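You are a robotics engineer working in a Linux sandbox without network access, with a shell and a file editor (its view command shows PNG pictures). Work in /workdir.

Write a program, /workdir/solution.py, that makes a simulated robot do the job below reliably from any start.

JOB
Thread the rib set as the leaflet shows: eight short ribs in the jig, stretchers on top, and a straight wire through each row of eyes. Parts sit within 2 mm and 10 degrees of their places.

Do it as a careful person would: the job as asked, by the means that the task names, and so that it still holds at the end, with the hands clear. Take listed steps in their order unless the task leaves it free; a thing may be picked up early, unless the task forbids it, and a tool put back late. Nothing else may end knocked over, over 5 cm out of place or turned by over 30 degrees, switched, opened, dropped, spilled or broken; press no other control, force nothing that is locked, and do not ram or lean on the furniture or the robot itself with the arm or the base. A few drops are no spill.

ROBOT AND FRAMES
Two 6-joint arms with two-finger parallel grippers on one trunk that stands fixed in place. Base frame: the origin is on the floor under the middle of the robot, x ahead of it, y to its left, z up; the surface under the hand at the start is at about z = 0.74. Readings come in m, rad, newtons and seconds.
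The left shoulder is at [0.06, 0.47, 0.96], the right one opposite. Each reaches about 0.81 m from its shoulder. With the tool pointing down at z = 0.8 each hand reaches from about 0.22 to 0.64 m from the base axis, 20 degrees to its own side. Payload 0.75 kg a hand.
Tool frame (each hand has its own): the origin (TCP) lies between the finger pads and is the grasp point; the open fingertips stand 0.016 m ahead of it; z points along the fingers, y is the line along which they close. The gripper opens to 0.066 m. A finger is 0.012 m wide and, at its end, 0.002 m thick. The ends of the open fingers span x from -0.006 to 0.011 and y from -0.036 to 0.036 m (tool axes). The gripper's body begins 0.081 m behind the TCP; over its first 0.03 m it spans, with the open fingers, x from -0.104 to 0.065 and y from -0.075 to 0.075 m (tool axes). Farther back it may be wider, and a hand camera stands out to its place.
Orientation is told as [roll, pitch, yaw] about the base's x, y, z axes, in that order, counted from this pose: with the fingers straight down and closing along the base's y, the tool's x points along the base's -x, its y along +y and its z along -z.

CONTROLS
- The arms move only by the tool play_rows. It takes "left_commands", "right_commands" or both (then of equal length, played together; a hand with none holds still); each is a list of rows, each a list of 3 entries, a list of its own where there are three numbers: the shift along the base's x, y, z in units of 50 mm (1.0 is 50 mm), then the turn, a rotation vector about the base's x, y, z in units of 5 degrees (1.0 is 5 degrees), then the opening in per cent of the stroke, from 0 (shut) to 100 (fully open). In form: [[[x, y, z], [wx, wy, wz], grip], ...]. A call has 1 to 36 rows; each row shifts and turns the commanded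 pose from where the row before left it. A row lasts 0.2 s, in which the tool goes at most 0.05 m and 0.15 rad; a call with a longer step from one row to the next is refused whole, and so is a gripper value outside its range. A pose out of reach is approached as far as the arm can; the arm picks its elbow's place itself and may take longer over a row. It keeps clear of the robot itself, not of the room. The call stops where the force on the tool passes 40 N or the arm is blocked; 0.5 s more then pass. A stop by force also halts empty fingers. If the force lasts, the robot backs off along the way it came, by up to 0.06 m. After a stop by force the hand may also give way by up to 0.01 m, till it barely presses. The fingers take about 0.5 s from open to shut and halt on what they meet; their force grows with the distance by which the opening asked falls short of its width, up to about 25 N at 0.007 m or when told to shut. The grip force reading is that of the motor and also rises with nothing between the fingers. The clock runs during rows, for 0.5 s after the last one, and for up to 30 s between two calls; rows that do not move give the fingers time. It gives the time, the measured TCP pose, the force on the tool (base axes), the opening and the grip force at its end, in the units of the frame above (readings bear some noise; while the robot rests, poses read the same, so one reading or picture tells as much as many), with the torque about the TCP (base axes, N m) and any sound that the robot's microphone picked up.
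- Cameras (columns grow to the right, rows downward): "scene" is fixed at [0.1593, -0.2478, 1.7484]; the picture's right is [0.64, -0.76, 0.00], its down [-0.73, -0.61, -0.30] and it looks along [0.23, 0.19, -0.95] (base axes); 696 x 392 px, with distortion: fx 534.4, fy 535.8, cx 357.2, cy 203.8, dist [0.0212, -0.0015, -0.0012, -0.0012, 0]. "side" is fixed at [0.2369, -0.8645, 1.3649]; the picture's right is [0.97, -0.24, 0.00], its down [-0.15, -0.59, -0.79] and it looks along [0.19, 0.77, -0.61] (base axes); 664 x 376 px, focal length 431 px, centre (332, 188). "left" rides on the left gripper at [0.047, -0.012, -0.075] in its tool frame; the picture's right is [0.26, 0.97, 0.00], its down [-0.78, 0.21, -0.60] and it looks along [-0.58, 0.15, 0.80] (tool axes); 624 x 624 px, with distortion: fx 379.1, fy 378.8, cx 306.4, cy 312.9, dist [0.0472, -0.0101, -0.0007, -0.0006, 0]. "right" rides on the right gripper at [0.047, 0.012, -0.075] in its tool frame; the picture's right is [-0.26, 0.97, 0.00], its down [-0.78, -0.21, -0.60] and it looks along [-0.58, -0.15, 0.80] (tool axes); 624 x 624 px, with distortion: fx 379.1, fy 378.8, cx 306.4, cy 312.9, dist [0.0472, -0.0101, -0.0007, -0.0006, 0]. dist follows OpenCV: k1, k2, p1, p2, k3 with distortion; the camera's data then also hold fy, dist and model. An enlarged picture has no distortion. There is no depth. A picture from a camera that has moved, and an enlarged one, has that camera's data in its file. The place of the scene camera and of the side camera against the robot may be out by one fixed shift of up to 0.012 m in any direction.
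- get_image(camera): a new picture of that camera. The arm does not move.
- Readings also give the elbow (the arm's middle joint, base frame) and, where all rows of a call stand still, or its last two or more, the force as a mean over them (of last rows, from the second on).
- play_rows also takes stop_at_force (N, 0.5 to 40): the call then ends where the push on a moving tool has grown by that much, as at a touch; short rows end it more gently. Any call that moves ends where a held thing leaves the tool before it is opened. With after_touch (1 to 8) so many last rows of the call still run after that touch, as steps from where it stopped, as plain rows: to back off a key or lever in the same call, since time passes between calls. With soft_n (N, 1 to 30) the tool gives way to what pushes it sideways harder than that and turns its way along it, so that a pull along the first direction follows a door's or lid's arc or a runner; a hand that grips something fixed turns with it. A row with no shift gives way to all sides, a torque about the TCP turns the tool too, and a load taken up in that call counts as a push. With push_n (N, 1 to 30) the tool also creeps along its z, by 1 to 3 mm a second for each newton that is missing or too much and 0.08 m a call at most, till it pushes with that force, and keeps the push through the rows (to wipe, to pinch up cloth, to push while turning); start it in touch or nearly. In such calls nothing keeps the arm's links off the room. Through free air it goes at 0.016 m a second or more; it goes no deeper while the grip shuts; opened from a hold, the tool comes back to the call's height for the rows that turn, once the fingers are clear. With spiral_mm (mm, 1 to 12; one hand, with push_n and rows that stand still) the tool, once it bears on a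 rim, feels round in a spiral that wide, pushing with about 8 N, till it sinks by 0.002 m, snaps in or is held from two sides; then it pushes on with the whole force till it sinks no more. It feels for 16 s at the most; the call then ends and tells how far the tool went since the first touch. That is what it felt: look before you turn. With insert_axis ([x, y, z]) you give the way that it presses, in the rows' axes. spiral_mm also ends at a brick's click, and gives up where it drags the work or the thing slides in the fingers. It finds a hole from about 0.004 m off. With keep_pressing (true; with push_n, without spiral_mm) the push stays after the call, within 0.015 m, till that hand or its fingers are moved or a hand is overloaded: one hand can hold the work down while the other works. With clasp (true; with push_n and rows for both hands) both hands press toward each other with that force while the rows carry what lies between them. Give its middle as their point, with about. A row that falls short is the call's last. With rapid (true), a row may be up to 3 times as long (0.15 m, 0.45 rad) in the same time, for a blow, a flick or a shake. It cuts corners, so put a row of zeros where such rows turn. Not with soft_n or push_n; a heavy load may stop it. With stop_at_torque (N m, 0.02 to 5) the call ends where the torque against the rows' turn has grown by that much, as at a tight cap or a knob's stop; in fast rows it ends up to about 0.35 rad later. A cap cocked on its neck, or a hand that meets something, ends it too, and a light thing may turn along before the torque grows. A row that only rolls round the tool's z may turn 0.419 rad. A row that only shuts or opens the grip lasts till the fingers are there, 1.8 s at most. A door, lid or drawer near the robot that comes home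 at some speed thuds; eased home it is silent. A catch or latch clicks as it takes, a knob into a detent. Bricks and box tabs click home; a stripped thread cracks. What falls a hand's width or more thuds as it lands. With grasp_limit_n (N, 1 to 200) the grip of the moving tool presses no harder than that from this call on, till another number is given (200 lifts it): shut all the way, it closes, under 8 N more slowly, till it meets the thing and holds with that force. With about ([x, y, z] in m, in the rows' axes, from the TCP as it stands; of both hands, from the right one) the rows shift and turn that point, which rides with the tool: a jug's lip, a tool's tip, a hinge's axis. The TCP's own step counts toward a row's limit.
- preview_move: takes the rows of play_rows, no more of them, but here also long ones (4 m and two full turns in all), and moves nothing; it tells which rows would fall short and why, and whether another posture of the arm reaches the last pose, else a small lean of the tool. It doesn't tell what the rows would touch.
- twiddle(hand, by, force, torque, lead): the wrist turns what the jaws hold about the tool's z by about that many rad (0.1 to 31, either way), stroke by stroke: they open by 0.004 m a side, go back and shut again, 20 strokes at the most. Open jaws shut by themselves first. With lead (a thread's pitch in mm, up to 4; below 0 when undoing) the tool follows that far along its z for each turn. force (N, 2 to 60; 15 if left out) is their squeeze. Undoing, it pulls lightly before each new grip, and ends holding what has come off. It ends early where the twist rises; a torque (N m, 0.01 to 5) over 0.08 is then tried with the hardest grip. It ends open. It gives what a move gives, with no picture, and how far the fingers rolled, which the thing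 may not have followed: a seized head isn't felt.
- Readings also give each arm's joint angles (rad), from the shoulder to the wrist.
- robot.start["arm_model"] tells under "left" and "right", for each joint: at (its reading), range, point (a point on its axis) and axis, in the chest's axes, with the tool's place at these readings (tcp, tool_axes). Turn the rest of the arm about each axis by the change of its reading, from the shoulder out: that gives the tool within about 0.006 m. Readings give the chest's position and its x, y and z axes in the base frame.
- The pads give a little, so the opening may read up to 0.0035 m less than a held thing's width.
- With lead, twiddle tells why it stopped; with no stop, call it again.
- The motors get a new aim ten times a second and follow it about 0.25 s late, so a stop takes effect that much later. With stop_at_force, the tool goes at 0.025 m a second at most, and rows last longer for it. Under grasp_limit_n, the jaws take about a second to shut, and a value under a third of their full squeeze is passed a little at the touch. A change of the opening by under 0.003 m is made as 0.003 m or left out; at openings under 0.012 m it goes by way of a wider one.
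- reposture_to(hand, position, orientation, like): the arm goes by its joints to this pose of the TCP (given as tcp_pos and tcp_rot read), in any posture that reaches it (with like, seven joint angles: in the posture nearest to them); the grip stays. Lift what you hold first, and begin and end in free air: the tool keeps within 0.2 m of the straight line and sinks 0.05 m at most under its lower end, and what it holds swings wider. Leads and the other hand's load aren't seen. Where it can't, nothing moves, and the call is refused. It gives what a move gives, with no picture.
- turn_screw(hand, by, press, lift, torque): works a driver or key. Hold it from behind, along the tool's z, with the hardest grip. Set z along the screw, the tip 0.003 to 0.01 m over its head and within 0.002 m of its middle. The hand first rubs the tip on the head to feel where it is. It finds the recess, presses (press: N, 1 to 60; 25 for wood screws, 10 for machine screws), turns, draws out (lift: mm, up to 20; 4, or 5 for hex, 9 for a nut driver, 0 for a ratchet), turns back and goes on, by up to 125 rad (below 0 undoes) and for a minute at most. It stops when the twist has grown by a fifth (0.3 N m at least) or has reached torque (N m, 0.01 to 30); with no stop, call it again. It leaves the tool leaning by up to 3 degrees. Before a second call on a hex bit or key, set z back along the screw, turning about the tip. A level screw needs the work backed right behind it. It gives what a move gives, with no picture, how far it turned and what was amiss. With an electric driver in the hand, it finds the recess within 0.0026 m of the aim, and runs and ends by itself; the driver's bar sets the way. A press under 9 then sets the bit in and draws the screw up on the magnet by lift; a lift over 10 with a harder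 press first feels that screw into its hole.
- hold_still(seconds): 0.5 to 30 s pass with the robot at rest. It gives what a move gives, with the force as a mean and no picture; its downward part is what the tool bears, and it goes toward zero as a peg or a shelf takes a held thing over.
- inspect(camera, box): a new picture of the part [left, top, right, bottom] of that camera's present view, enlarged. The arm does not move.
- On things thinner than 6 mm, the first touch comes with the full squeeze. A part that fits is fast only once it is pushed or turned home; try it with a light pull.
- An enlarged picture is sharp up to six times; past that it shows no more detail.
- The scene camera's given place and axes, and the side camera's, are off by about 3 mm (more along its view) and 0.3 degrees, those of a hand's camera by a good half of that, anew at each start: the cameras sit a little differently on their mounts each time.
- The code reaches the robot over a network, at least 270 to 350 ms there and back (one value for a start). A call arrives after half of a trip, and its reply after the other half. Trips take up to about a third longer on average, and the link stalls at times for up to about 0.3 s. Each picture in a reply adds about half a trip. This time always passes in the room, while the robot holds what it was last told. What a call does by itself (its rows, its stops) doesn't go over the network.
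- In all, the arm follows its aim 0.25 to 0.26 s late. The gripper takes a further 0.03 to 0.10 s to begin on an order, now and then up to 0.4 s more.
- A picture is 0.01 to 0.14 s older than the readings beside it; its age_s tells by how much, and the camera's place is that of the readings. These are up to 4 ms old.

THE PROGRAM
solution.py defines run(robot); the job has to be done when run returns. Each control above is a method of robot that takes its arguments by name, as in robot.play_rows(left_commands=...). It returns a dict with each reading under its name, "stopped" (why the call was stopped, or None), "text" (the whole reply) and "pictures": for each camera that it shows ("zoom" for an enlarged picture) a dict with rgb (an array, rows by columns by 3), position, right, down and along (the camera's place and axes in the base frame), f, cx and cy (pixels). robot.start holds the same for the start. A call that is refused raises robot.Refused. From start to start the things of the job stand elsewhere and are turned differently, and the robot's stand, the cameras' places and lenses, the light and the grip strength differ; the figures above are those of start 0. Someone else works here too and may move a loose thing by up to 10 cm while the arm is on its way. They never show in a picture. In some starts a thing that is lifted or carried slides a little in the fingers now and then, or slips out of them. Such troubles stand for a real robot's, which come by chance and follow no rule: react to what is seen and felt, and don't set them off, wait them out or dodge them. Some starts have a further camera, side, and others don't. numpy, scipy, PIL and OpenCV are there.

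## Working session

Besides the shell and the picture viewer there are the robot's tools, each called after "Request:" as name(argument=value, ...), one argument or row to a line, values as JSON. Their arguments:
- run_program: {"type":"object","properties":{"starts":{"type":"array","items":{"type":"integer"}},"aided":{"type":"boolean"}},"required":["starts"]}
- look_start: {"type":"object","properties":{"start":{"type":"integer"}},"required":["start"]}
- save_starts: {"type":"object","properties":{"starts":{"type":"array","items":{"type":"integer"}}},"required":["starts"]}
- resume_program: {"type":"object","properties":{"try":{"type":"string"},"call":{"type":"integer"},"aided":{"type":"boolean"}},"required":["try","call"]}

Start 0 reads:
time: 0.0
left_tcp_pos: [0.2759, 0.0879, 1.0619]
left_tcp_rot: [0.021, 0.012, -0.004]
left_contact_force: [-0.2, -0.1, -0.5]
left_wrist_torque: [-0.03, 0.02, -0.01]
left_gripper_width: 0.066
left_finger_force: 0.1
left_joint angles: [1.056, 0.3, 0.0, 1.162, 0.0, 1.703, 1.052]
left_elbow: [0.1321, 0.3432, 1.2289]
right_tcp_pos: [0.3319, -0.1203, 1.03]
right_tcp_rot: [-0.017, 0.012, 0.004]
right_contact_force: [0.2, -0.6, -0.4]
right_wrist_torque: [0.02, 0.01, -0.02]
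right_gripper_width: 0.066
right_finger_force: 0.1
right_joint angles: [0.911, 0.305, 0.0, 1.26, 0.0, 1.597, 0.906]
right_elbow: [0.1501, -0.3541, 1.2281]
chest position: [-0.0001, 0.0, 0.96]
chest axes: [[1.0, 0.0, 0.0], [0.0, 1.0, 0.0], [0.0, 0.0, 1.0]]
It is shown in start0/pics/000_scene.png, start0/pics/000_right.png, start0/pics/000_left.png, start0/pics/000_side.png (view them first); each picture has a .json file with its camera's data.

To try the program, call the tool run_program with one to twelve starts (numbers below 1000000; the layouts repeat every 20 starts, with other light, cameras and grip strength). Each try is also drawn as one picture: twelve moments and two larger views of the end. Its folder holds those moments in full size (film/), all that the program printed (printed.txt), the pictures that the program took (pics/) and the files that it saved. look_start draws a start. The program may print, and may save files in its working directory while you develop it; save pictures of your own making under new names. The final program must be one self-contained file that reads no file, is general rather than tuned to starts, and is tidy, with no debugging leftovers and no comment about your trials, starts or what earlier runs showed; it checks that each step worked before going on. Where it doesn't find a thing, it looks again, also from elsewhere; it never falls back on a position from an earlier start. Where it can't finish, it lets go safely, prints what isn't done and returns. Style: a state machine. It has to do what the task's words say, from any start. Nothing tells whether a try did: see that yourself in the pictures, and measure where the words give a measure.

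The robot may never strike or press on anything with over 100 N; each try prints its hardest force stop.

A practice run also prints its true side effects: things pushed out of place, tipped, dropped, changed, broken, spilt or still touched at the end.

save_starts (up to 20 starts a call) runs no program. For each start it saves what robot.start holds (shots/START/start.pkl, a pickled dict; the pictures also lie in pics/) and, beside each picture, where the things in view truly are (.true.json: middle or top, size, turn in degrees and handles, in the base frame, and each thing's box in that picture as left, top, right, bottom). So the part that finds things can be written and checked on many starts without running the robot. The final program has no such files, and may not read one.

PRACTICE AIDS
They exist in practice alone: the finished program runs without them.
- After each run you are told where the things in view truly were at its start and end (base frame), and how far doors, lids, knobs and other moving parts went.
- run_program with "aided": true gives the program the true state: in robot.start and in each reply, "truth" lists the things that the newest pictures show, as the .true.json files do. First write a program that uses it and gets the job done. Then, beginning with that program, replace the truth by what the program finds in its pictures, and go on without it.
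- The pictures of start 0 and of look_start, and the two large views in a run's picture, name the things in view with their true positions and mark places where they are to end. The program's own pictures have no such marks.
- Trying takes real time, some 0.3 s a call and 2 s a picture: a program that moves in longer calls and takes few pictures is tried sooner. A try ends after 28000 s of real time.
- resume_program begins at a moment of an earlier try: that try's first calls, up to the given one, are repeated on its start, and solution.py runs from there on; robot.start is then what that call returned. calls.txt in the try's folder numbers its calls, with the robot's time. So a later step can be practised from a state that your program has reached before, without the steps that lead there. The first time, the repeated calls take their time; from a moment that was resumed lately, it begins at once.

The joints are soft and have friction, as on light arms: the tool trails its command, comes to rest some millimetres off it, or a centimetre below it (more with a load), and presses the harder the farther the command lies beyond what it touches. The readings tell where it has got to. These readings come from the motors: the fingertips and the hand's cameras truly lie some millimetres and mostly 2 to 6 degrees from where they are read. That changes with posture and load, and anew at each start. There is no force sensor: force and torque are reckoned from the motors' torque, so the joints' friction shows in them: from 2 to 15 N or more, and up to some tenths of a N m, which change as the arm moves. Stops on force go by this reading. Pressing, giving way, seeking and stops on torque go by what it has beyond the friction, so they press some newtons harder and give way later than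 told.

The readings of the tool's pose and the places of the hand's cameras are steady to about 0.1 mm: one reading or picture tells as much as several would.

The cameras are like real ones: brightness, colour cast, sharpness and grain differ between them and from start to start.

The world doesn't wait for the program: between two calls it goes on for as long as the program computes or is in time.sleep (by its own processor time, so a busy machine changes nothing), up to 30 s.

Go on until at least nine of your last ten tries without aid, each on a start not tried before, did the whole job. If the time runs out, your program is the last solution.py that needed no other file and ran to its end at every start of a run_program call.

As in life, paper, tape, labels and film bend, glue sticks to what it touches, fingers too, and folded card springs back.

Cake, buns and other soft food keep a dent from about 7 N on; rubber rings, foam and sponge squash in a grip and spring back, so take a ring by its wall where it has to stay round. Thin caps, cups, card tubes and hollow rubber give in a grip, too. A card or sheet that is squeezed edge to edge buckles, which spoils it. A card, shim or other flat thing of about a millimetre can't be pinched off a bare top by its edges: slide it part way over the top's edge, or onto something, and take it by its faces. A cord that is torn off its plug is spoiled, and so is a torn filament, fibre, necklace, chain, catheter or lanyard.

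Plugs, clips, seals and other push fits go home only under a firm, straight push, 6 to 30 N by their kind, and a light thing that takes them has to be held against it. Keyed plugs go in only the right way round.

```bash
cd /workdir; ls -laR . | head -100; nproc; free -g; python3 -c "import sys, numpy, scipy, cv2, PIL; print(sys.version, numpy.__version__, scipy.__version__, cv2.__version__, PIL.__version__)"
```

```text
.:
total 16
drwxr-xr-x  4 agent agent 4096 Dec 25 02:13 .
drwxr-xr-x 22 root  root  4096 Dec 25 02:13 ..
drwxr-xr-x  2 agent agent 4096 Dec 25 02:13 pics
drwxr-xr-x  3 agent agent 4096 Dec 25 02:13 start0

./pics:
total 8
drwxr-xr-x 2 agent agent 4096 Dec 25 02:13 .
drwxr-xr-x 4 agent agent 4096 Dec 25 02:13 ..

./start0:
total 12
drwxr-xr-x 3 agent agent 4096 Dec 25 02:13 .
drwxr-xr-x 4 agent agent 4096 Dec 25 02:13 ..
drwxr-xr-x 2 agent agent 4096 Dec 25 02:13 pics

./start0/pics:
total 1768
drwxr-xr-x 2 agent agent   4096 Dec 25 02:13 .
drwxr-xr-x 3 agent agent   4096 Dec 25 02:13 ..
-rw-r--r-- 1 agent agent    276 Jan  1  1970 000_left.json
-rw-r--r-- 1 agent agent 533994 Jan  1  1970 000_left.png
-rw-r--r-- 1 agent agent    281 Jan  1  1970 000_right.json
-rw-r--r-- 1 agent agent 461601 Jan  1  1970 000_right.png
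-rw-r--r-- 1 agent agent    277 Jan  1  1970 000_scene.json
-rw-r--r-- 1 agent agent 395541 Jan  1  1970 000_scene.png
-rw-r--r-- 1 agent agent    198 Jan  1  1970 000_side.json
-rw-r--r-- 1 agent agent 385189 Jan  1  1970 000_side.png
2
               total        used        free      shared  buff/cache   available
Mem:               3           0           3           0           0           3
Swap:              0           0           0
3.13.15 (main, Aug  5 2026, 12:25:43) [GCC 15.3.0] 2.3.5 1.16.1 4.12.0 12.3.0
```

View /workdir/start0/pics/000_scene.png

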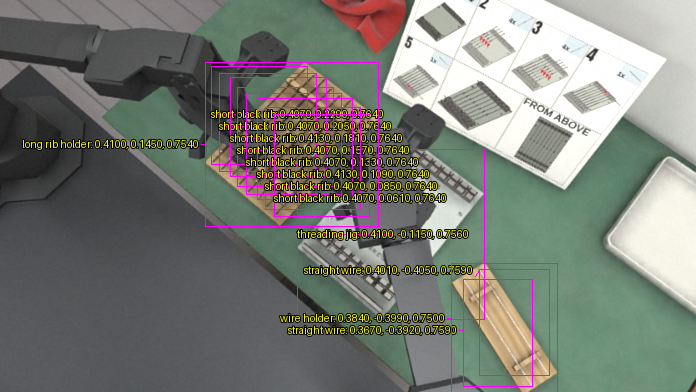

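View /workdir/start0/pics/000_right.png

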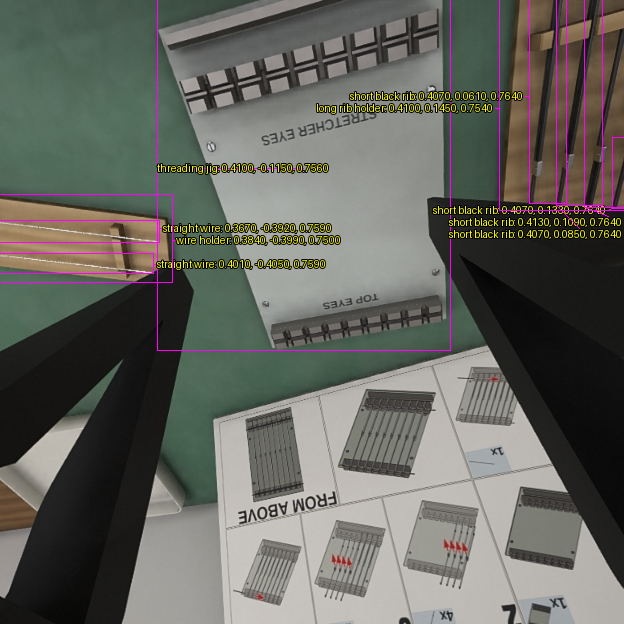

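View /workdir/start0/pics/000_left.png

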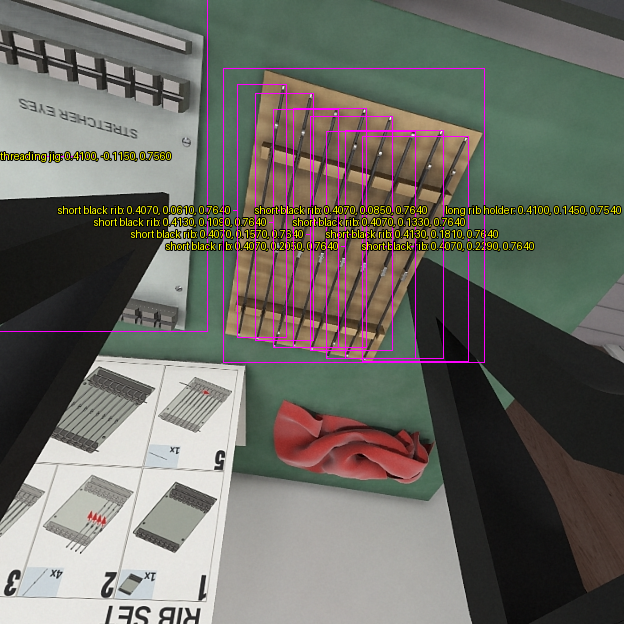

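View /workdir/start0/pics/000_side.png

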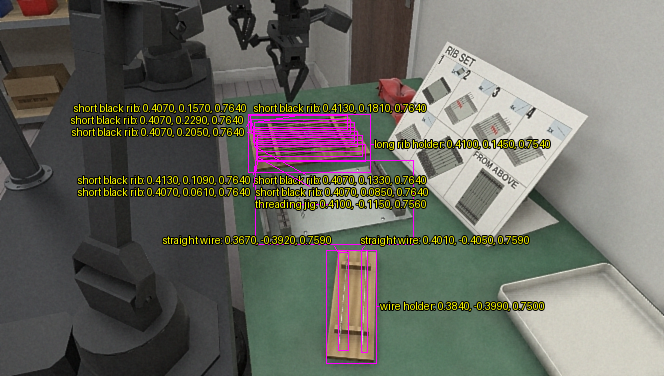

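Request:
save_starts(
  starts=[0,1,2,3,4,5,6,7,8,9,10,11,12,13,14,15,16,17,18,19],
)

```text
shots/0: start.pkl, pics/000_scene.true.json, pics/000_right.true.json, pics/000_left.true.json, pics/000_side.true.json
shots/1: start.pkl, pics/000_scene.true.json, pics/000_right.true.json, pics/000_left.true.json, pics/000_side.true.json
shots/2: start.pkl, pics/000_scene.true.json, pics/000_right.true.json, pics/000_left.true.json, pics/000_side.true.json
shots/3: start.pkl, pics/000_scene.true.json, pics/000_right.true.json, pics/000_left.true.json, pics/000_side.true.json
shots/4: start.pkl, pics/000_scene.true.json, pics/000_right.true.json, pics/000_left.true.json, pics/000_side.true.json
shots/5: start.pkl, pics/000_scene.true.json, pics/000_right.true.json, pics/000_left.true.json, pics/000_side.true.json
shots/6: start.pkl, pics/000_scene.true.json, pics/000_right.true.json, pics/000_left.true.json, pics/000_side.true.json
shots/7: start.pkl, pics/000_scene.true.json, pics/000_right.true.json, pics/000_left.true.json, pics/000_side.true.json
shots/8: start.pkl, pics/000_scene.true.json, pics/000_right.true.json, pics/000_left.true.json, pics/000_side.true.json
shots/9: start.pkl, pics/000_scene.true.json, pics/000_right.true.json, pics/000_left.true.json, pics/000_side.true.json
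shots/10: start.pkl, pics/000_scene.true.json, pics/000_right.true.json, pics/000_left.true.json, pics/000_side.true.json
shots/11: start.pkl, pics/000_scene.true.json, pics/000_right.true.json, pics/000_left.true.json, pics/000_side.true.json
shots/12: start.pkl, pics/000_scene.true.json, pics/000_right.true.json, pics/000_left.true.json, pics/000_side.true.json
shots/13: start.pkl, pics/000_scene.true.json, pics/000_right.true.json, pics/000_left.true.json, pics/000_side.true.json
shots/14: start.pkl, pics/000_scene.true.json, pics/000_right.true.json, pics/000_left.true.json, pics/000_side.true.json
shots/15: start.pkl, pics/000_scene.true.json, pics/000_right.true.json, pics/000_left.true.json, pics/000_side.true.json
shots/16: start.pkl, pics/000_scene.true.json, pics/000_right.true.json, pics/000_left.true.json, pics/000_side.true.json
shots/17: start.pkl, pics/000_scene.true.json, pics/000_right.true.json, pics/000_left.true.json, pics/000_side.true.json
shots/18: start.pkl, pics/000_scene.true.json, pics/000_right.true.json, pics/000_left.true.json, pics/000_side.true.json
shots/19: start.pkl, pics/000_scene.true.json, pics/000_right.true.json, pics/000_left.true.json, pics/000_side.true.json
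```

```bash
cd /workdir; for f in start0/pics/*.json; do echo $f; cat $f; echo; done
```

```text
start0/pics/000_left.json
{"position": [0.229, 0.0745, 1.138], "right": [-0.2518, 0.9675, 0.0236], "down": [0.7846, 0.1898, 0.5902], "along": [0.5665, 0.1671, -0.8069], "f": 379.1, "cx": 306.4, "cy": 312.9, "fy": 378.8, "dist": [0.0472, -0.0101, -0.0007, -0.0006, 0], "model": "radial", "age_s": 0.101}
start0/pics/000_right.json
{"position": [0.2861, -0.1065, 1.1042], "right": [0.2524, 0.9674, -0.0197], "down": [0.7845, -0.1926, 0.5893], "along": [0.5663, -0.1643, -0.8077], "f": 379.1, "cx": 306.4, "cy": 312.9, "fy": 378.8, "dist": [0.0472, -0.0101, -0.0007, -0.0006, 0], "model": "radial", "age_s": 0.094}
start0/pics/000_scene.json
{"position": [0.1593, -0.2478, 1.7484], "right": [0.6442, -0.7648, 0.0], "down": [-0.73, -0.6149, -0.2984], "along": [0.2282, 0.1923, -0.9544], "f": 534.4, "cx": 357.2, "cy": 203.8, "fy": 535.8, "dist": [0.0212, -0.0015, -0.0012, -0.0012, 0], "model": "radial", "age_s": 0.089}
start0/pics/000_side.json
{"position": [0.2369, -0.8645, 1.3649], "right": [0.9697, -0.2442, 0.0], "down": [-0.1484, -0.5892, -0.7943], "along": [0.194, 0.7702, -0.6076], "f": 431.2, "cx": 332.0, "cy": 188.0, "age_s": 0.085}
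```

```bash
cd /workdir; ls shots/0 shots/0/pics; cat shots/0/pics/000_scene.true.json; echo; python3 -c "
import pickle
d=pickle.load(open('shots/0/start.pkl','rb'))
for k,v in d.items():
    if k=='pictures':
        for c,p in v.items(): print(c,{a:(b.shape if hasattr(b,'shape') and b.ndim>1 else b) for a,b in p.items()})
    else: print(k,':',v)
"
```

```text
shots/0:
pics
start.pkl

shots/0/pics:
000_left.json
000_left.png
000_left.true.json
000_right.json
000_right.png
000_right.true.json
000_scene.json
000_scene.png
000_scene.true.json
000_side.json
000_side.png
000_side.true.json
{"time_s": 0.0, "things": [{"name": "threading jig", "centre": [0.41, -0.115, 0.756], "size": [0.21, 0.32, 0.032], "yaw": -90.0, "tilt": 0, "foot_top_z": [0.74, 0.772], "box": [297, 149, 484, 319]}, {"name": "short black rib", "centre": [0.407, 0.229, 0.764], "size": [0.004, 0.283, 0.012], "yaw": -90.0, "tilt": 0, "foot_top_z": [0.758, 0.77], "box": [211, 66, 307, 164]}, {"name": "short black rib", "centre": [0.407, 0.205, 0.764], "size": [0.004, 0.283, 0.012], "yaw": -90.0, "tilt": 0, "foot_top_z": [0.758, 0.77], "box": [219, 73, 316, 171]}, {"name": "short black rib", "centre": [0.413, 0.181, 0.764], "size": [0.004, 0.283, 0.012], "yaw": 90.0, "tilt": 0, "foot_top_z": [0.758, 0.77], "box": [230, 77, 326, 176]}, {"name": "short black rib", "centre": [0.407, 0.157, 0.764], "size": [0.004, 0.283, 0.012], "yaw": -90.0, "tilt": 0, "foot_top_z": [0.758, 0.77], "box": [237, 87, 333, 186]}, {"name": "short black rib", "centre": [0.407, 0.133, 0.764], "size": [0.004, 0.283, 0.012], "yaw": -90.0, "tilt": 0, "foot_top_z": [0.758, 0.77], "box": [246, 93, 341, 194]}, {"name": "short black rib", "centre": [0.413, 0.109, 0.764], "size": [0.004, 0.283, 0.012], "yaw": 90.0, "tilt": 0, "foot_top_z": [0.758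, 0.77], "box": [257, 98, 352, 199]}, {"name": "short black rib", "centre": [0.407, 0.085, 0.764], "size": [0.004, 0.283, 0.012], "yaw": -90.0, "tilt": 0, "foot_top_z": [0.758, 0.77], "box": [265, 107, 360, 209]}, {"name": "short black rib", "centre": [0.407, 0.061, 0.764], "size": [0.004, 0.283, 0.012], "yaw": -90.0, "tilt": 0, "foot_top_z": [0.758, 0.77], "box": [274, 114, 369, 216]}, {"name": "straight wire", "centre": [0.401, -0.405, 0.759], "size": [0.22, 0.001, 0.001], "yaw": -110.0, "tilt": 0, "foot_top_z": [0.758, 0.759], "box": [479, 269, 549, 375]}, {"name": "straight wire", "centre": [0.367, -0.392, 0.759], "size": [0.22, 0.001, 0.001], "yaw": -110.0, "tilt": 0, "foot_top_z": [0.758, 0.759], "box": [463, 279, 532, 386]}, {"name": "long rib holder", "centre": [0.41, 0.145, 0.754], "size": [0.205, 0.3, 0.029], "yaw": -90.0, "tilt": 0, "foot_top_z": [0.74, 0.769], "box": [205, 62, 378, 226]}, {"name": "wire holder", "centre": [0.384, -0.399, 0.75], "size": [0.23, 0.075, 0.021], "yaw": -110.0, "tilt": 0, "foot_top_z": [0.74, 0.761], "box": [451, 263, 557, 395]}]}
stopped : None
text : time: 0.0
left_tcp_pos: [0.2759, 0.0879, 1.0619]
left_tcp_rot: [0.021, 0.012, -0.004]
left_contact_force: [-0.2, -0.1, -0.5]
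left_wrist_torque: [-0.03, 0.02, -0.01]
left_gripper_width: 0.066
left_finger_force: 0.1
left_joint angles: [1.056, 0.3, 0.0, 1.162, 0.0, 1.703, 1.052]
left_elbow: [0.1321, 0.3432, 1.2289]
right_tcp_pos: [0.3319, -0.1203, 1.03]
right_tcp_rot: [-0.017, 0.012, 0.004]
right_contact_force: [0.2, -0.6, -0.4]
right_wrist_torque: [0.02, 0.01, -0.02]
right_gripper_width: 0.066
right_finger_force: 0.1
right_joint angles: [0.911, 0.305, 0.0, 1.26, 0.0, 1.597, 0.906]
right_elbow: [0.1501, -0.3541, 1.2281]
chest position: [-0.0001, 0.0, 0.96]
chest axes: [[1.0, 0.0, 0.0], [0.0, 1.0, 0.0], [0.0, 0.0, 1.0]]
time : 0.0
left_tcp_pos : [0.2759, 0.0879, 1.0619]
left_tcp_rot : [0.021, 0.012, -0.004]
left_contact_force : [-0.2, -0.1, -0.5]
left_wrist_torque : [-0.03, 0.02, -0.01]
left_gripper_width : 0.066
left_finger_force : 0.1
left_joint angles : [1.056, 0.3, 0.0, 1.162, 0.0, 1.703, 1.052]
left_elbow : [0.1321, 0.3432, 1.2289]
right_tcp_pos : [0.3319, -0.1203, 1.03]
right_tcp_rot : [-0.017, 0.012, 0.004]
right_contact_force : [0.2, -0.6, -0.4]
right_wrist_torque : [0.02, 0.01, -0.02]
right_gripper_width : 0.066
right_finger_force : 0.1
right_joint angles : [0.911, 0.305, 0.0, 1.26, 0.0, 1.597, 0.906]
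right_elbow : [0.1501, -0.3541, 1.2281]
chest position : [-0.0001, 0.0, 0.96]
chest axes : [[1.0, 0.0, 0.0], [0.0, 1.0, 0.0], [0.0, 0.0, 1.0]]
scene {'position': array([ 0.1593, -0.2478,  1.7484]), 'right': array([ 0.6442, -0.7648,  0.    ]), 'down': array([-0.73  , -0.6149, -0.2984]), 'along': array([ 0.2282,  0.1923, -0.9544]), 'f': 534.4, 'cx': 357.2, 'cy': 203.8, 'fy': 535.8, 'dist': array([ 0.0212, -0.0015, -0.0012, -0.0012,  0.    ]), 'model': 'radial', 'age_s': 0.089, 'rgb': (392, 696, 3)}
right {'position': array([ 0.2861, -0.1065,  1.1042]), 'right': array([ 0.2524,  0.9674, -0.0197]), 'down': array([ 0.7845, -0.1926,  0.5893]), 'along': array([ 0.5663, -0.1643, -0.8077]), 'f': 379.1, 'cx': 306.4, 'cy': 312.9, 'fy': 378.8, 'dist': array([ 0.0472, -0.0101, -0.0007, -0.0006,  0.    ]), 'model': 'radial', 'age_s': 0.094, 'rgb': (624, 624, 3)}
left {'position': array([0.229 , 0.0745, 1.138 ]), 'right': array([-0.2518,  0.9675,  0.0236]), 'down': array([0.7846, 0.1898, 0.5902]), 'along': array([ 0.5665,  0.1671, -0.8069]), 'f': 379.1, 'cx': 306.4, 'cy': 312.9, 'fy': 378.8, 'dist': array([ 0.0472, -0.0101, -0.0007, -0.0006,  0.    ]), 'model': 'radial', 'age_s': 0.101, 'rgb': (624, 624, 3)}
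side {'position': array([ 0.2369, -0.8645,  1.3649]), 'right': array([ 0.9697, -0.2442,  0.    ]), 'down': array([-0.1484, -0.5892, -0.7943]), 'along': array([ 0.194 ,  0.7702, -0.6076]), 'f': 431.2, 'cx': 332.0, 'cy': 188.0, 'age_s': 0.085, 'rgb': (376, 664, 3)}
arm_model : {'left': {'at': [1.0568, 0.29967, 0.0, 1.16291, 0.0007, 1.70309, 1.05243], 'range': [[-3.05433, 3.05433], [-1.81514, 1.22173], [0.0, 0.0], [0.03491, 3.10669], [-3.05433, 3.05433], [-1.8326, 2.19911], [-3.05433, 3.05433]], 'point': [[0.06, 0.47, -0.048], [0.06, 0.47, 0.0], [0.06, 0.47, 0.0], [0.1315, 0.3434, 0.2691], [0.2293, 0.1702, 0.2907], [0.2782, 0.0837, 0.3015], [0.2769, 0.0858, 0.1968]], 'axis': [[0.0, 0.0, -1.0], [0.8707, 0.4917, 0.0], [0.0, 0.0, 0.0], [0.8707, 0.4917, 0.0], [-0.4889, 0.8656, -0.1081], [0.8708, 0.4917, -0.0007], [0.0124, -0.0205, 0.9997]], 'slides': [False, False, False, False, False, False, False], 'tcp': [0.2758, 0.0878, 0.1018], 'tool_axes': [[-0.9999, 0.0034, 0.0116], [0.0036, 0.9998, 0.0205], [-0.0116, 0.0205, -0.9997]]}, 'right': {'at': [0.91036, 0.30613, 0.0, 1.25978, -0.0007, 1.59715, 0.9053], 'range': [[-3.05433, 3.05433], [-1.81514, 1.22173], [0.0, 0.0], [0.03491, 3.10669], [-3.05433, 3.05433], [-1.8326, 2.19911], [-3.05433, 3.05433]], 'point': [[0.06, -0.47, -0.0481], [0.06, -0.47, 0.0], [0.06, -0.47, 0.0], [0.1503, -0.3538, 0.2681], [0.273, -0.1958, 0.2691], [0.3343, -0.1168, 0.2696], [0.333, -0.1187, 0.1649]], 'axis': [[0.0, 0.0, 1.0], [-0.7897, 0.6135, 0.0], [0.0, 0.0, 0.0], [-0.7897, 0.6135, 0.0], [0.6135, 0.7897, 0.005], [-0.7897, 0.6135, -0.0007], [-0.0125, -0.0172, -0.9998]], 'slides': [False, False, False, False, False, False, False], 'tcp': [0.3319, -0.1203, 0.0699], 'tool_axes': [[-0.9999, -0.0041, 0.0118], [-0.0043, 0.9998, -0.0172], [-0.0117, -0.0172, -0.9998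]]}}
```

```bash
cd /workdir; python3 -c "
import json,glob
for s in range(20):
    seen={}
    for c in ['scene','left','right','side']:
        try: d=json.load(open(f'shots/{s}/pics/000_{c}.true.json'))
        except: continue
        if c=='scene':
            print('----',s)
            print(json.dumps(d)[:3000] if s==1 else '')
"
```

```text
---- 0

---- 1
{"time_s": 0.0, "things": [{"name": "threading jig", "centre": [0.41, -0.015, 0.756], "size": [0.21, 0.32, 0.032], "yaw": -90.0, "tilt": 0, "foot_top_z": [0.74, 0.772], "box": [292, 161, 453, 271]}, {"name": "short black rib", "centre": [0.406, 0.329, 0.764], "size": [0.004, 0.283, 0.012], "yaw": -90.0, "tilt": 0, "foot_top_z": [0.758, 0.77], "box": [249, 71, 346, 124]}, {"name": "short black rib", "centre": [0.406, 0.305, 0.764], "size": [0.004, 0.283, 0.012], "yaw": -90.0, "tilt": 0, "foot_top_z": [0.758, 0.77], "box": [253, 77, 351, 131]}, {"name": "short black rib", "centre": [0.413, 0.281, 0.764], "size": [0.004, 0.283, 0.012], "yaw": 90.0, "tilt": 0, "foot_top_z": [0.758, 0.77], "box": [260, 83, 358, 137]}, {"name": "short black rib", "centre": [0.406, 0.257, 0.764], "size": [0.004, 0.283, 0.012], "yaw": -90.0, "tilt": 0, "foot_top_z": [0.758, 0.77], "box": [262, 91, 361, 145]}, {"name": "short black rib", "centre": [0.407, 0.233, 0.764], "size": [0.004, 0.283, 0.012], "yaw": -90.0, "tilt": 0, "foot_top_z": [0.758, 0.77], "box": [267, 98, 366, 153]}, {"name": "short black rib", "centre": [0.413, 0.209, 0.764], "size": [0.004, 0.283, 0.012], "yaw": 90.0, "tilt": 0, "foot_top_z": [0.758, 0.77], "box": [275, 104, 373, 160]}, {"name": "short black rib", "centre": [0.407, 0.185, 0.764], "size": [0.004, 0.283, 0.012], "yaw": -90.0, "tilt": 0, "foot_top_z": [0.758, 0.77], "box": [277, 113, 376, 169]}, {"name":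 "short black rib", "centre": [0.407, 0.161, 0.764], "size": [0.004, 0.283, 0.012], "yaw": -90.0, "tilt": 0, "foot_top_z": [0.758, 0.77], "box": [281, 119, 381, 176]}, {"name": "straight wire", "centre": [0.433, -0.325, 0.759], "size": [0.22, 0.001, 0.001], "yaw": -74.0, "tilt": 0, "foot_top_z": [0.758, 0.759], "box": [420, 281, 501, 351]}, {"name": "straight wire", "centre": [0.398, -0.335, 0.759], "size": [0.22, 0.001, 0.001], "yaw": -74.0, "tilt": 0, "foot_top_z": [0.758, 0.759], "box": [410, 293, 491, 364]}, {"name": "long rib holder", "centre": [0.41, 0.245, 0.754], "size": [0.205, 0.3, 0.029], "yaw": -90.0, "tilt": 0, "foot_top_z": [0.74, 0.769], "box": [244, 67, 388, 186]}, {"name": "wire holder", "centre": [0.415, -0.33, 0.75], "size": [0.23, 0.075, 0.021], "yaw": -74.0, "tilt": 0, "foot_top_z": [0.74, 0.761], "box": [401, 274, 506, 374]}, {"name": "rib set leaflet", "centre": [0.739, -0.079, 0.873], "size": [0.42, 0.193, 0.265], "yaw": -86.0, "tilt": 0, "foot_top_z": [0.74, 1.005], "box": [415, 15, 645, 250]}]}
---- 2

---- 3

---- 4

---- 5

---- 6

---- 7

---- 8

---- 9

---- 10

---- 11

---- 12

---- 13

---- 14

---- 15

---- 16

---- 17

---- 18

---- 19
```

```bash
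cd /workdir; python3 -c "
import json,glob,pickle
for s in range(20):
    seen={}
    for c in ['scene','left','right','side']:
        try: d=json.load(open(f'shots/{s}/pics/000_{c}.true.json'))
        except: continue
        for t in d['things']:
            seen[(t['name'],tuple(t['centre']))]=t
    st=pickle.load(open(f'shots/{s}/start.pkl','rb'))
    print('----',s,[k for k in ['scene','side'] if k in st], st['left_tcp_pos'], st['right_tcp_pos'], st['chest position'], st['arm_model']['left']['point'][1], st['scene']['position'], st['scene']['rgb'].shape, st['left']['rgb'].shape, st['left']['f'])
    ribs=[(t['centre'][0],t['centre'][1],t['yaw']) for k,t in seen.items() if 'rib'==k[0][-3:]]
    print('   ribs',sorted(ribs,key=lambda r:r[1]))
    for k,t in seen.items():
        if 'rib'!=k[0][-3:]: print('  ',t['name'],t['centre'],t['size'],t['yaw'])
"
```

```text
Traceback (most recent call last):
  File "<string>", line 11, in <module>
    print('----',s,[k for k in ['scene','side'] if k in st], st['left_tcp_pos'], st['right_tcp_pos'], st['chest position'], st['arm_model']['left']['point'][1], st['scene']['position'], st['scene']['rgb'].shape, st['left']['rgb'].shape, st['left']['f'])
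                                                                                                                                                                 ~~^^^^^^^^^
KeyError: 'scene'
```

```bash
cd /workdir; mkdir -p tmp; python3 -c "
from PIL import Image
ims=[Image.open(f'shots/{s}/pics/000_scene.png').convert('RGB') for s in range(20)]
for k in range(2):
    W,H=696,392
    m=Image.new('RGB',(W*3,H*4))
    for i in range(10):
        m.paste(ims[k*10+i].resize((W,H)),((i%3)*W,(i//3)*H))
    m.save(f'tmp/scene{k}.png')
"
```

```text
(no output)
```

```bash
cd /workdir; python3 -c "
import json,glob,pickle
for s in range(20):
    seen={}
    for c in ['scene','left','right','side']:
        try: d=json.load(open(f'shots/{s}/pics/000_{c}.true.json'))
        except: continue
        for t in d['things']:
            seen[(t['name'],tuple(t['centre']))]=t
    st=pickle.load(open(f'shots/{s}/start.pkl','rb'))
    P=st['pictures']
    print('----',s,list(P), st['left_tcp_pos'], st['right_tcp_pos'], st['chest position'], st['arm_model']['left']['point'][1], P['scene']['position'], P['scene']['rgb'].shape, P['left']['rgb'].shape, P['left']['f'])
    ribs=[(t['centre'][0],t['centre'][1],t['yaw']) for k,t in seen.items() if 'rib'==k[0][-3:]]
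    print('   ribs',sorted(ribs,key=lambda r:r[1]))
    for k,t in seen.items():
        if 'rib'!=k[0][-3:]: print('  ',t['name'],t['centre'],t['size'],t['yaw'])
"
```

```text
---- 0 ['scene', 'right', 'left', 'side'] [0.2759, 0.0879, 1.0619] [0.3319, -0.1203, 1.03] [-0.0001, 0.0, 0.96] [0.06, 0.47, 0.0] [ 0.1593 -0.2478  1.7484] (392, 696, 3) (624, 624, 3) 379.1
   ribs [(0.407, 0.061, -90.0), (0.407, 0.085, -90.0), (0.413, 0.109, 90.0), (0.407, 0.133, -90.0), (0.407, 0.157, -90.0), (0.413, 0.181, 90.0), (0.407, 0.205, -90.0), (0.407, 0.229, -90.0)]
   threading jig [0.41, -0.115, 0.756] [0.21, 0.32, 0.032] -90.0
   straight wire [0.401, -0.405, 0.759] [0.22, 0.001, 0.001] -110.0
   straight wire [0.367, -0.392, 0.759] [0.22, 0.001, 0.001] -110.0
   long rib holder [0.41, 0.145, 0.754] [0.205, 0.3, 0.029] -90.0
   wire holder [0.384, -0.399, 0.75] [0.23, 0.075, 0.021] -110.0
---- 1 ['scene', 'right', 'left', 'side'] [0.3048, 0.1809, 1.0768] [0.3439, -0.072, 1.0023] [0.0001, 0.0, 0.9601] [0.06, 0.47, 0.0] [ 0.1961 -0.2919  1.7479] (392, 696, 3) (624, 624, 3) 379.1
   ribs [(0.407, 0.161, -90.0), (0.407, 0.185, -90.0), (0.413, 0.209, 90.0), (0.407, 0.233, -90.0), (0.406, 0.257, -90.0), (0.413, 0.281, 90.0), (0.406, 0.305, -90.0), (0.406, 0.329, -90.0)]
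   threading jig [0.41, -0.015, 0.756] [0.21, 0.32, 0.032] -90.0
   straight wire [0.433, -0.325, 0.759] [0.22, 0.001, 0.001] -74.0
   straight wire [0.398, -0.335, 0.759] [0.22, 0.001, 0.001] -74.0
   long rib holder [0.41, 0.245, 0.754] [0.205, 0.3, 0.029] -90.0
   wire holder [0.415, -0.33, 0.75] [0.23, 0.075, 0.021] -74.0
   rib set leaflet [0.739, -0.079, 0.873] [0.42, 0.193, 0.265] -86.0
---- 2 ['scene', 'right', 'left', 'side'] [0.3896, 0.3631, 0.9842] [0.3483, -0.0435, 0.9778] [0.0001, 0.0, 0.96] [0.06, 0.47, 0.0] [0.305  0.2619 1.7512] (392, 696, 3) (624, 624, 3) 379.1
   ribs [(0.507, 0.211, -90.0), (0.507, 0.235, -90.0), (0.513, 0.259, 90.0), (0.506, 0.283, -90.0), (0.506, 0.307, -90.0), (0.513, 0.331, 90.0), (0.506, 0.355, -90.0), (0.506, 0.379, -90.0)]
   threading jig [0.51, 0.035, 0.756] [0.21, 0.32, 0.032] -90.0
   straight wire [0.566, -0.255, 0.759] [0.22, 0.001, 0.001] -72.0
   straight wire [0.532, -0.267, 0.759] [0.22, 0.001, 0.001] -72.0
   long rib holder [0.51, 0.295, 0.754] [0.205, 0.3, 0.029] -90.0
   wire holder [0.549, -0.261, 0.75] [0.23, 0.075, 0.021] -72.0
---- 3 ['scene', 'right', 'left', 'side'] [0.3177, 0.3361, 1.0502] [0.2872, -0.0134, 1.0499] [-0.0001, 0.0, 0.9599] [0.06, 0.47, 0.0] [0.2103 0.0051 1.7719] (392, 696, 3) (624, 624, 3) 379.1
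   ribs [(0.407, 0.211, -90.0), (0.407, 0.235, -90.0), (0.413, 0.259, 90.0), (0.407, 0.283, -90.0), (0.407, 0.307, -90.0), (0.413, 0.331, 90.0), (0.407, 0.355, -90.0), (0.407, 0.379, -90.0)]
   threading jig [0.41, 0.035, 0.756] [0.21, 0.32, 0.032] -90.0
   straight wire [0.423, -0.251, 0.759] [0.22, 0.001, 0.001] -114.0
   straight wire [0.39, -0.237, 0.759] [0.22, 0.001, 0.001] -114.0
   long rib holder [0.41, 0.295, 0.754] [0.205, 0.3, 0.029] -90.0
   wire holder [0.407, -0.244, 0.75] [0.23, 0.075, 0.021] -114.0
---- 4 ['scene', 'right', 'left', 'side'] [0.3111, 0.1688, 1.0714] [0.272, -0.0979, 1.0761] [0.0002, 0.0001, 0.9599] [0.06, 0.47, 0.0] [ 0.1985 -0.2682  1.7507] (392, 696, 3) (624, 624, 3) 379.1
   ribs [(0.407, 0.111, -90.0), (0.407, 0.135, -90.0), (0.413, 0.159, 90.0), (0.407, 0.183, -90.0), (0.407, 0.207, -90.0), (0.413, 0.231, 90.0), (0.407, 0.255, -90.0), (0.407, 0.279, -90.0)]
   threading jig [0.41, -0.065, 0.756] [0.21, 0.32, 0.032] -90.0
   straight wire [0.425, -0.336, 0.759] [0.22, 0.001, 0.001] -96.0
   straight wire [0.389, -0.332, 0.759] [0.22, 0.001, 0.001] -96.0
   long rib holder [0.41, 0.195, 0.754] [0.205, 0.3, 0.029] -90.0
   wire holder [0.407, -0.334, 0.75] [0.23, 0.075, 0.021] -96.0
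---- 5 ['scene', 'right', 'left', 'side'] [0.3891, 0.3025, 1.0125] [0.3456, -0.0653, 1.0239] [-0.0, -0.0, 0.96] [0.06, 0.47, 0.0] [ 0.457  -0.0642  1.7833] (392, 696, 3) (624, 624, 3) 379.1
   ribs [(0.46, 0.209, -88.0), (0.459, 0.233, -88.0), (0.465, 0.258, 92.0), (0.458, 0.281, -88.0), (0.457, 0.305, -88.0), (0.463, 0.33, 92.0), (0.456, 0.353, -88.0), (0.455, 0.377, -88.0)]
   threading jig [0.46, 0.035, 0.756] [0.21, 0.32, 0.032] -90.0
   straight wire [0.466, -0.232, 0.759] [0.22, 0.001, 0.001] -76.0
   straight wire [0.431, -0.241, 0.759] [0.22, 0.001, 0.001] -76.0
   long rib holder [0.461, 0.293, 0.754] [0.205, 0.3, 0.029] -88.0
   wire holder [0.448, -0.236, 0.75] [0.23, 0.075, 0.021] -76.0
---- 6 ['scene', 'right', 'left', 'side'] [0.3351, 0.1111, 1.0183] [0.3809, -0.1696, 0.9745] [-0.0001, -0.0002, 0.9599] [0.06, 0.47, 0.0] [ 0.1947 -0.3762  1.7156] (392, 696, 3) (624, 624, 3) 379.1
   ribs [(0.457, 0.061, -90.0), (0.457, 0.085, -90.0), (0.463, 0.109, 90.0), (0.457, 0.133, -90.0), (0.457, 0.157, -90.0), (0.463, 0.181, 90.0), (0.457, 0.205, -90.0), (0.457, 0.229, -90.0)]
   threading jig [0.46, -0.115, 0.756] [0.21, 0.32, 0.032] -90.0
   straight wire [0.457, -0.377, 0.759] [0.22, 0.001, 0.001] -92.0
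   straight wire [0.421, -0.376, 0.759] [0.22, 0.001, 0.001] -92.0
   long rib holder [0.46, 0.145, 0.754] [0.205, 0.3, 0.029] -90.0
   wire holder [0.439, -0.377, 0.75] [0.23, 0.075, 0.021] -92.0
   rib set leaflet [0.78, -0.097, 0.873] [0.42, 0.193, 0.265] -92.0
---- 7 ['scene', 'right', 'left', 'side'] [0.3971, 0.2933, 0.983] [0.347, -0.0549, 1.0062] [-0.0001, 0.0, 0.9599] [0.06, 0.47, 0.0] [0.0876 0.0094 2.1048] (392, 696, 3) (624, 624, 3) 379.1
   ribs [(0.457, 0.211, -90.0), (0.457, 0.235, -90.0), (0.463, 0.259, 90.0), (0.456, 0.283, -90.0), (0.456, 0.307, -90.0), (0.463, 0.331, 90.0), (0.456, 0.355, -90.0), (0.456, 0.379, -90.0)]
   threading jig [0.46, 0.035, 0.756] [0.21, 0.32, 0.032] -90.0
   straight wire [0.483, -0.257, 0.759] [0.22, 0.001, 0.001] -87.0
   straight wire [0.447, -0.259, 0.759] [0.22, 0.001, 0.001] -87.0
   long rib holder [0.46, 0.295, 0.754] [0.205, 0.3, 0.029] -90.0
   wire holder [0.465, -0.258, 0.75] [0.23, 0.075, 0.021] -87.0
   rib set leaflet [0.754, 0.002, 0.873] [0.42, 0.193, 0.265] -88.0
---- 8 ['scene', 'right', 'left', 'side'] [0.3419, 0.3062, 0.9816] [0.2828, -0.0569, 1.0721] [0.0001, 0.0001, 0.96] [0.06, 0.47, 0.0] [ 0.4411 -0.1031  1.8154] (392, 696, 3) (624, 624, 3) 379.1
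   ribs [(0.457, 0.211, -90.0), (0.457, 0.235, -90.0), (0.463, 0.259, 90.0), (0.457, 0.283, -90.0), (0.457, 0.307, -90.0), (0.463, 0.331, 90.0), (0.457, 0.355, -90.0), (0.457, 0.379, -90.0)]
   threading jig [0.479, 0.038, 0.756] [0.21, 0.32, 0.032] -102.0
   straight wire [0.519, -0.264, 0.759] [0.22, 0.001, 0.001] -68.0
   straight wire [0.486, -0.277, 0.759] [0.22, 0.001, 0.001] -68.0
   long rib holder [0.46, 0.295, 0.754] [0.205, 0.3, 0.029] -90.0
   wire holder [0.503, -0.27, 0.75] [0.23, 0.075, 0.021] -68.0
---- 9 ['scene', 'right', 'left', 'side'] [0.347, 0.2334, 1.0631] [0.3441, -0.0724, 0.9907] [-0.0002, -0.0, 0.9599] [0.06, 0.47, 0.0] [ 0.3738 -0.109   1.7995] (392, 696, 3) (624, 624, 3) 379.1
   ribs [(0.407, 0.161, -90.0), (0.407, 0.185, -90.0), (0.413, 0.209, 90.0), (0.407, 0.233, -90.0), (0.407, 0.257, -90.0), (0.413, 0.281, 90.0), (0.407, 0.305, -90.0), (0.407, 0.329, -90.0)]
   threading jig [0.41, -0.015, 0.756] [0.21, 0.32, 0.032] -90.0
   straight wire [0.449, -0.325, 0.759] [0.22, 0.001, 0.001] -91.0
   straight wire [0.413, -0.324, 0.759] [0.22, 0.001, 0.001] -91.0
   long rib holder [0.41, 0.245, 0.754] [0.205, 0.3, 0.029] -90.0
   wire holder [0.431, -0.325, 0.75] [0.23, 0.075, 0.021] -91.0
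   rib set leaflet [0.749, -0.1, 0.873] [0.42, 0.193, 0.265] -87.0
---- 10 ['scene', 'right', 'left', 'side'] [0.3597, 0.2131, 1.0089] [0.3467, -0.0568, 0.9888] [0.0001, 0.0, 0.9601] [0.06, 0.47, 0.0] [ 0.201  -0.2002  1.7838] (392, 696, 3) (624, 624, 3) 379.1
   ribs [(0.457, 0.161, -90.0), (0.457, 0.185, -90.0), (0.463, 0.209, 90.0), (0.457, 0.233, -90.0), (0.456, 0.257, -90.0), (0.463, 0.281, 90.0), (0.456, 0.305, -90.0), (0.456, 0.329, -90.0)]
   threading jig [0.46, -0.015, 0.756] [0.21, 0.32, 0.032] -90.0
   straight wire [0.487, -0.334, 0.759] [0.22, 0.001, 0.001] -111.0
   straight wire [0.453, -0.321, 0.759] [0.22, 0.001, 0.001] -111.0
   long rib holder [0.46, 0.245, 0.754] [0.205, 0.3, 0.029] -90.0
   wire holder [0.47, -0.328, 0.75] [0.23, 0.075, 0.021] -111.0
---- 11 ['scene', 'right', 'left', 'side'] [0.3128, 0.1646, 1.068] [0.2762, -0.0858, 1.0621] [-0.0001, 0.0002, 0.9601] [0.06, 0.47, 0.0] [ 0.0732 -0.3078  2.0763] (392, 696, 3) (624, 624, 3) 379.1
   ribs [(0.457, 0.111, -90.0), (0.457, 0.135, -90.0), (0.463, 0.159, 90.0), (0.457, 0.183, -90.0), (0.457, 0.207, -90.0), (0.463, 0.231, 90.0), (0.457, 0.255, -90.0), (0.456, 0.279, -90.0)]
   threading jig [0.46, -0.065, 0.756] [0.21, 0.32, 0.032] -90.0
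   straight wire [0.481, -0.362, 0.759] [0.22, 0.001, 0.001] -112.0
   straight wire [0.448, -0.349, 0.759] [0.22, 0.001, 0.001] -112.0
   long rib holder [0.46, 0.195, 0.754] [0.205, 0.3, 0.029] -90.0
---- 12 ['scene', 'right', 'left', 'side'] [0.3292, 0.1293, 1.0137] [0.3243, -0.1395, 1.0136] [0.0, -0.0001, 0.96] [0.06, 0.47, 0.0] [ 0.3325 -0.1409  1.7837] (392, 696, 3) (624, 624, 3) 379.1
   ribs [(0.416, 0.064, -88.0), (0.415, 0.088, -88.0), (0.421, 0.112, 92.0), (0.414, 0.136, -88.0), (0.413, 0.16, -88.0), (0.419, 0.184, 92.0), (0.411, 0.208, -88.0), (0.411, 0.232, -88.0)]
   threading jig [0.41, -0.115, 0.756] [0.21, 0.32, 0.032] -90.0
   straight wire [0.455, -0.405, 0.759] [0.22, 0.001, 0.001] -126.0
   straight wire [0.426, -0.384, 0.759] [0.22, 0.001, 0.001] -126.0
   long rib holder [0.417, 0.148, 0.754] [0.205, 0.3, 0.029] -88.0
   wire holder [0.441, -0.394, 0.75] [0.23, 0.075, 0.021] -126.0
---- 13 ['scene', 'right', 'left', 'side'] [0.3589, 0.2145, 1.0164] [0.3488, -0.0478, 1.0128] [-0.0, 0.0, 0.96] [0.06, 0.47, 0.0] [ 0.3759 -0.1887  1.7909] (392, 696, 3) (624, 624, 3) 379.1
   ribs [(0.418, 0.157, -86.0), (0.417, 0.181, -86.0), (0.422, 0.205, 94.0), (0.414, 0.229, -86.0), (0.412, 0.253, -86.0), (0.417, 0.277, 94.0), (0.409, 0.301, -86.0), (0.408, 0.325, -86.0)]
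   threading jig [0.41, -0.015, 0.756] [0.21, 0.32, 0.032] -90.0
   straight wire [0.426, -0.289, 0.759] [0.22, 0.001, 0.001] -80.0
   straight wire [0.391, -0.295, 0.759] [0.22, 0.001, 0.001] -80.0
   long rib holder [0.416, 0.241, 0.754] [0.205, 0.3, 0.029] -86.0
   wire holder [0.409, -0.292, 0.75] [0.23, 0.075, 0.021] -80.0
   rib set leaflet [0.731, -0.082, 0.873] [0.42, 0.193, 0.265] -96.0
---- 14 ['scene', 'right', 'left', 'side'] [0.3181, 0.1557, 1.0622] [0.357, -0.2157, 1.0354] [-0.0001, 0.0001, 0.9599] [0.06, 0.47, 0.0] [ 0.2018 -0.1489  1.7806] (392, 696, 3) (624, 624, 3) 379.1
   ribs [(0.407, 0.061, -90.0), (0.407, 0.085, -90.0), (0.413, 0.109, 90.0), (0.407, 0.133, -90.0), (0.407, 0.157, -90.0), (0.413, 0.181, 90.0), (0.407, 0.205, -90.0), (0.407, 0.229, -90.0)]
   threading jig [0.41, -0.115, 0.756] [0.21, 0.32, 0.032] -90.0
   straight wire [0.471, -0.403, 0.759] [0.22, 0.001, 0.001] -80.0
   straight wire [0.435, -0.409, 0.759] [0.22, 0.001, 0.001] -80.0
   long rib holder [0.41, 0.145, 0.754] [0.205, 0.3, 0.029] -90.0
   wire holder [0.453, -0.406, 0.75] [0.23, 0.075, 0.021] -80.0
   rib set leaflet [0.721, -0.167, 0.873] [0.42, 0.193, 0.265] -91.0
---- 15 ['scene', 'right', 'left', 'side'] [0.3498, 0.228, 0.9933] [0.3475, -0.0547, 0.9771] [0.0001, -0.0001, 0.9599] [0.06, 0.47, 0.0] [ 0.2466 -0.0458  1.7679] (392, 696, 3) (624, 624, 3) 379.1
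   ribs [(0.457, 0.161, -90.0), (0.457, 0.185, -90.0), (0.463, 0.209, 90.0), (0.457, 0.233, -90.0), (0.457, 0.257, -90.0), (0.463, 0.281, 90.0), (0.457, 0.305, -90.0), (0.457, 0.329, -90.0)]
   threading jig [0.46, -0.015, 0.756] [0.21, 0.32, 0.032] -90.0
   straight wire [0.486, -0.29, 0.759] [0.22, 0.001, 0.001] -92.0
   straight wire [0.45, -0.288, 0.759] [0.22, 0.001, 0.001] -92.0
   long rib holder [0.46, 0.245, 0.754] [0.205, 0.3, 0.029] -90.0
   wire holder [0.468, -0.289, 0.75] [0.23, 0.075, 0.021] -92.0
---- 16 ['scene', 'right', 'left', 'side'] [0.4092, 0.2933, 1.0129] [0.345, -0.0696, 1.0069] [0.0001, 0.0, 0.96] [0.06, 0.47, 0.0] [ 0.224  -0.1192  1.7903] (392, 696, 3) (624, 624, 3) 379.1
   ribs [(0.407, 0.161, -90.0), (0.407, 0.185, -90.0), (0.413, 0.209, 90.0), (0.407, 0.233, -90.0), (0.407, 0.257, -90.0), (0.413, 0.281, 90.0), (0.407, 0.305, -90.0), (0.407, 0.329, -90.0)]
   threading jig [0.41, -0.015, 0.756] [0.21, 0.32, 0.032] -90.0
   straight wire [0.446, -0.349, 0.759] [0.22, 0.001, 0.001] -111.0
   straight wire [0.412, -0.336, 0.759] [0.22, 0.001, 0.001] -111.0
   long rib holder [0.41, 0.245, 0.754] [0.205, 0.3, 0.029] -90.0
   wire holder [0.429, -0.343, 0.75] [0.23, 0.075, 0.021] -111.0Traceback (most recent call last):
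  File "<string>", line 16, in <module>
    if 'rib'!=k[0][-3:]: print('  ',t['name'],t['centre'],t['size'],t['yaw'])
                                                          ~^^^^^^^^
KeyError: 'size'
```

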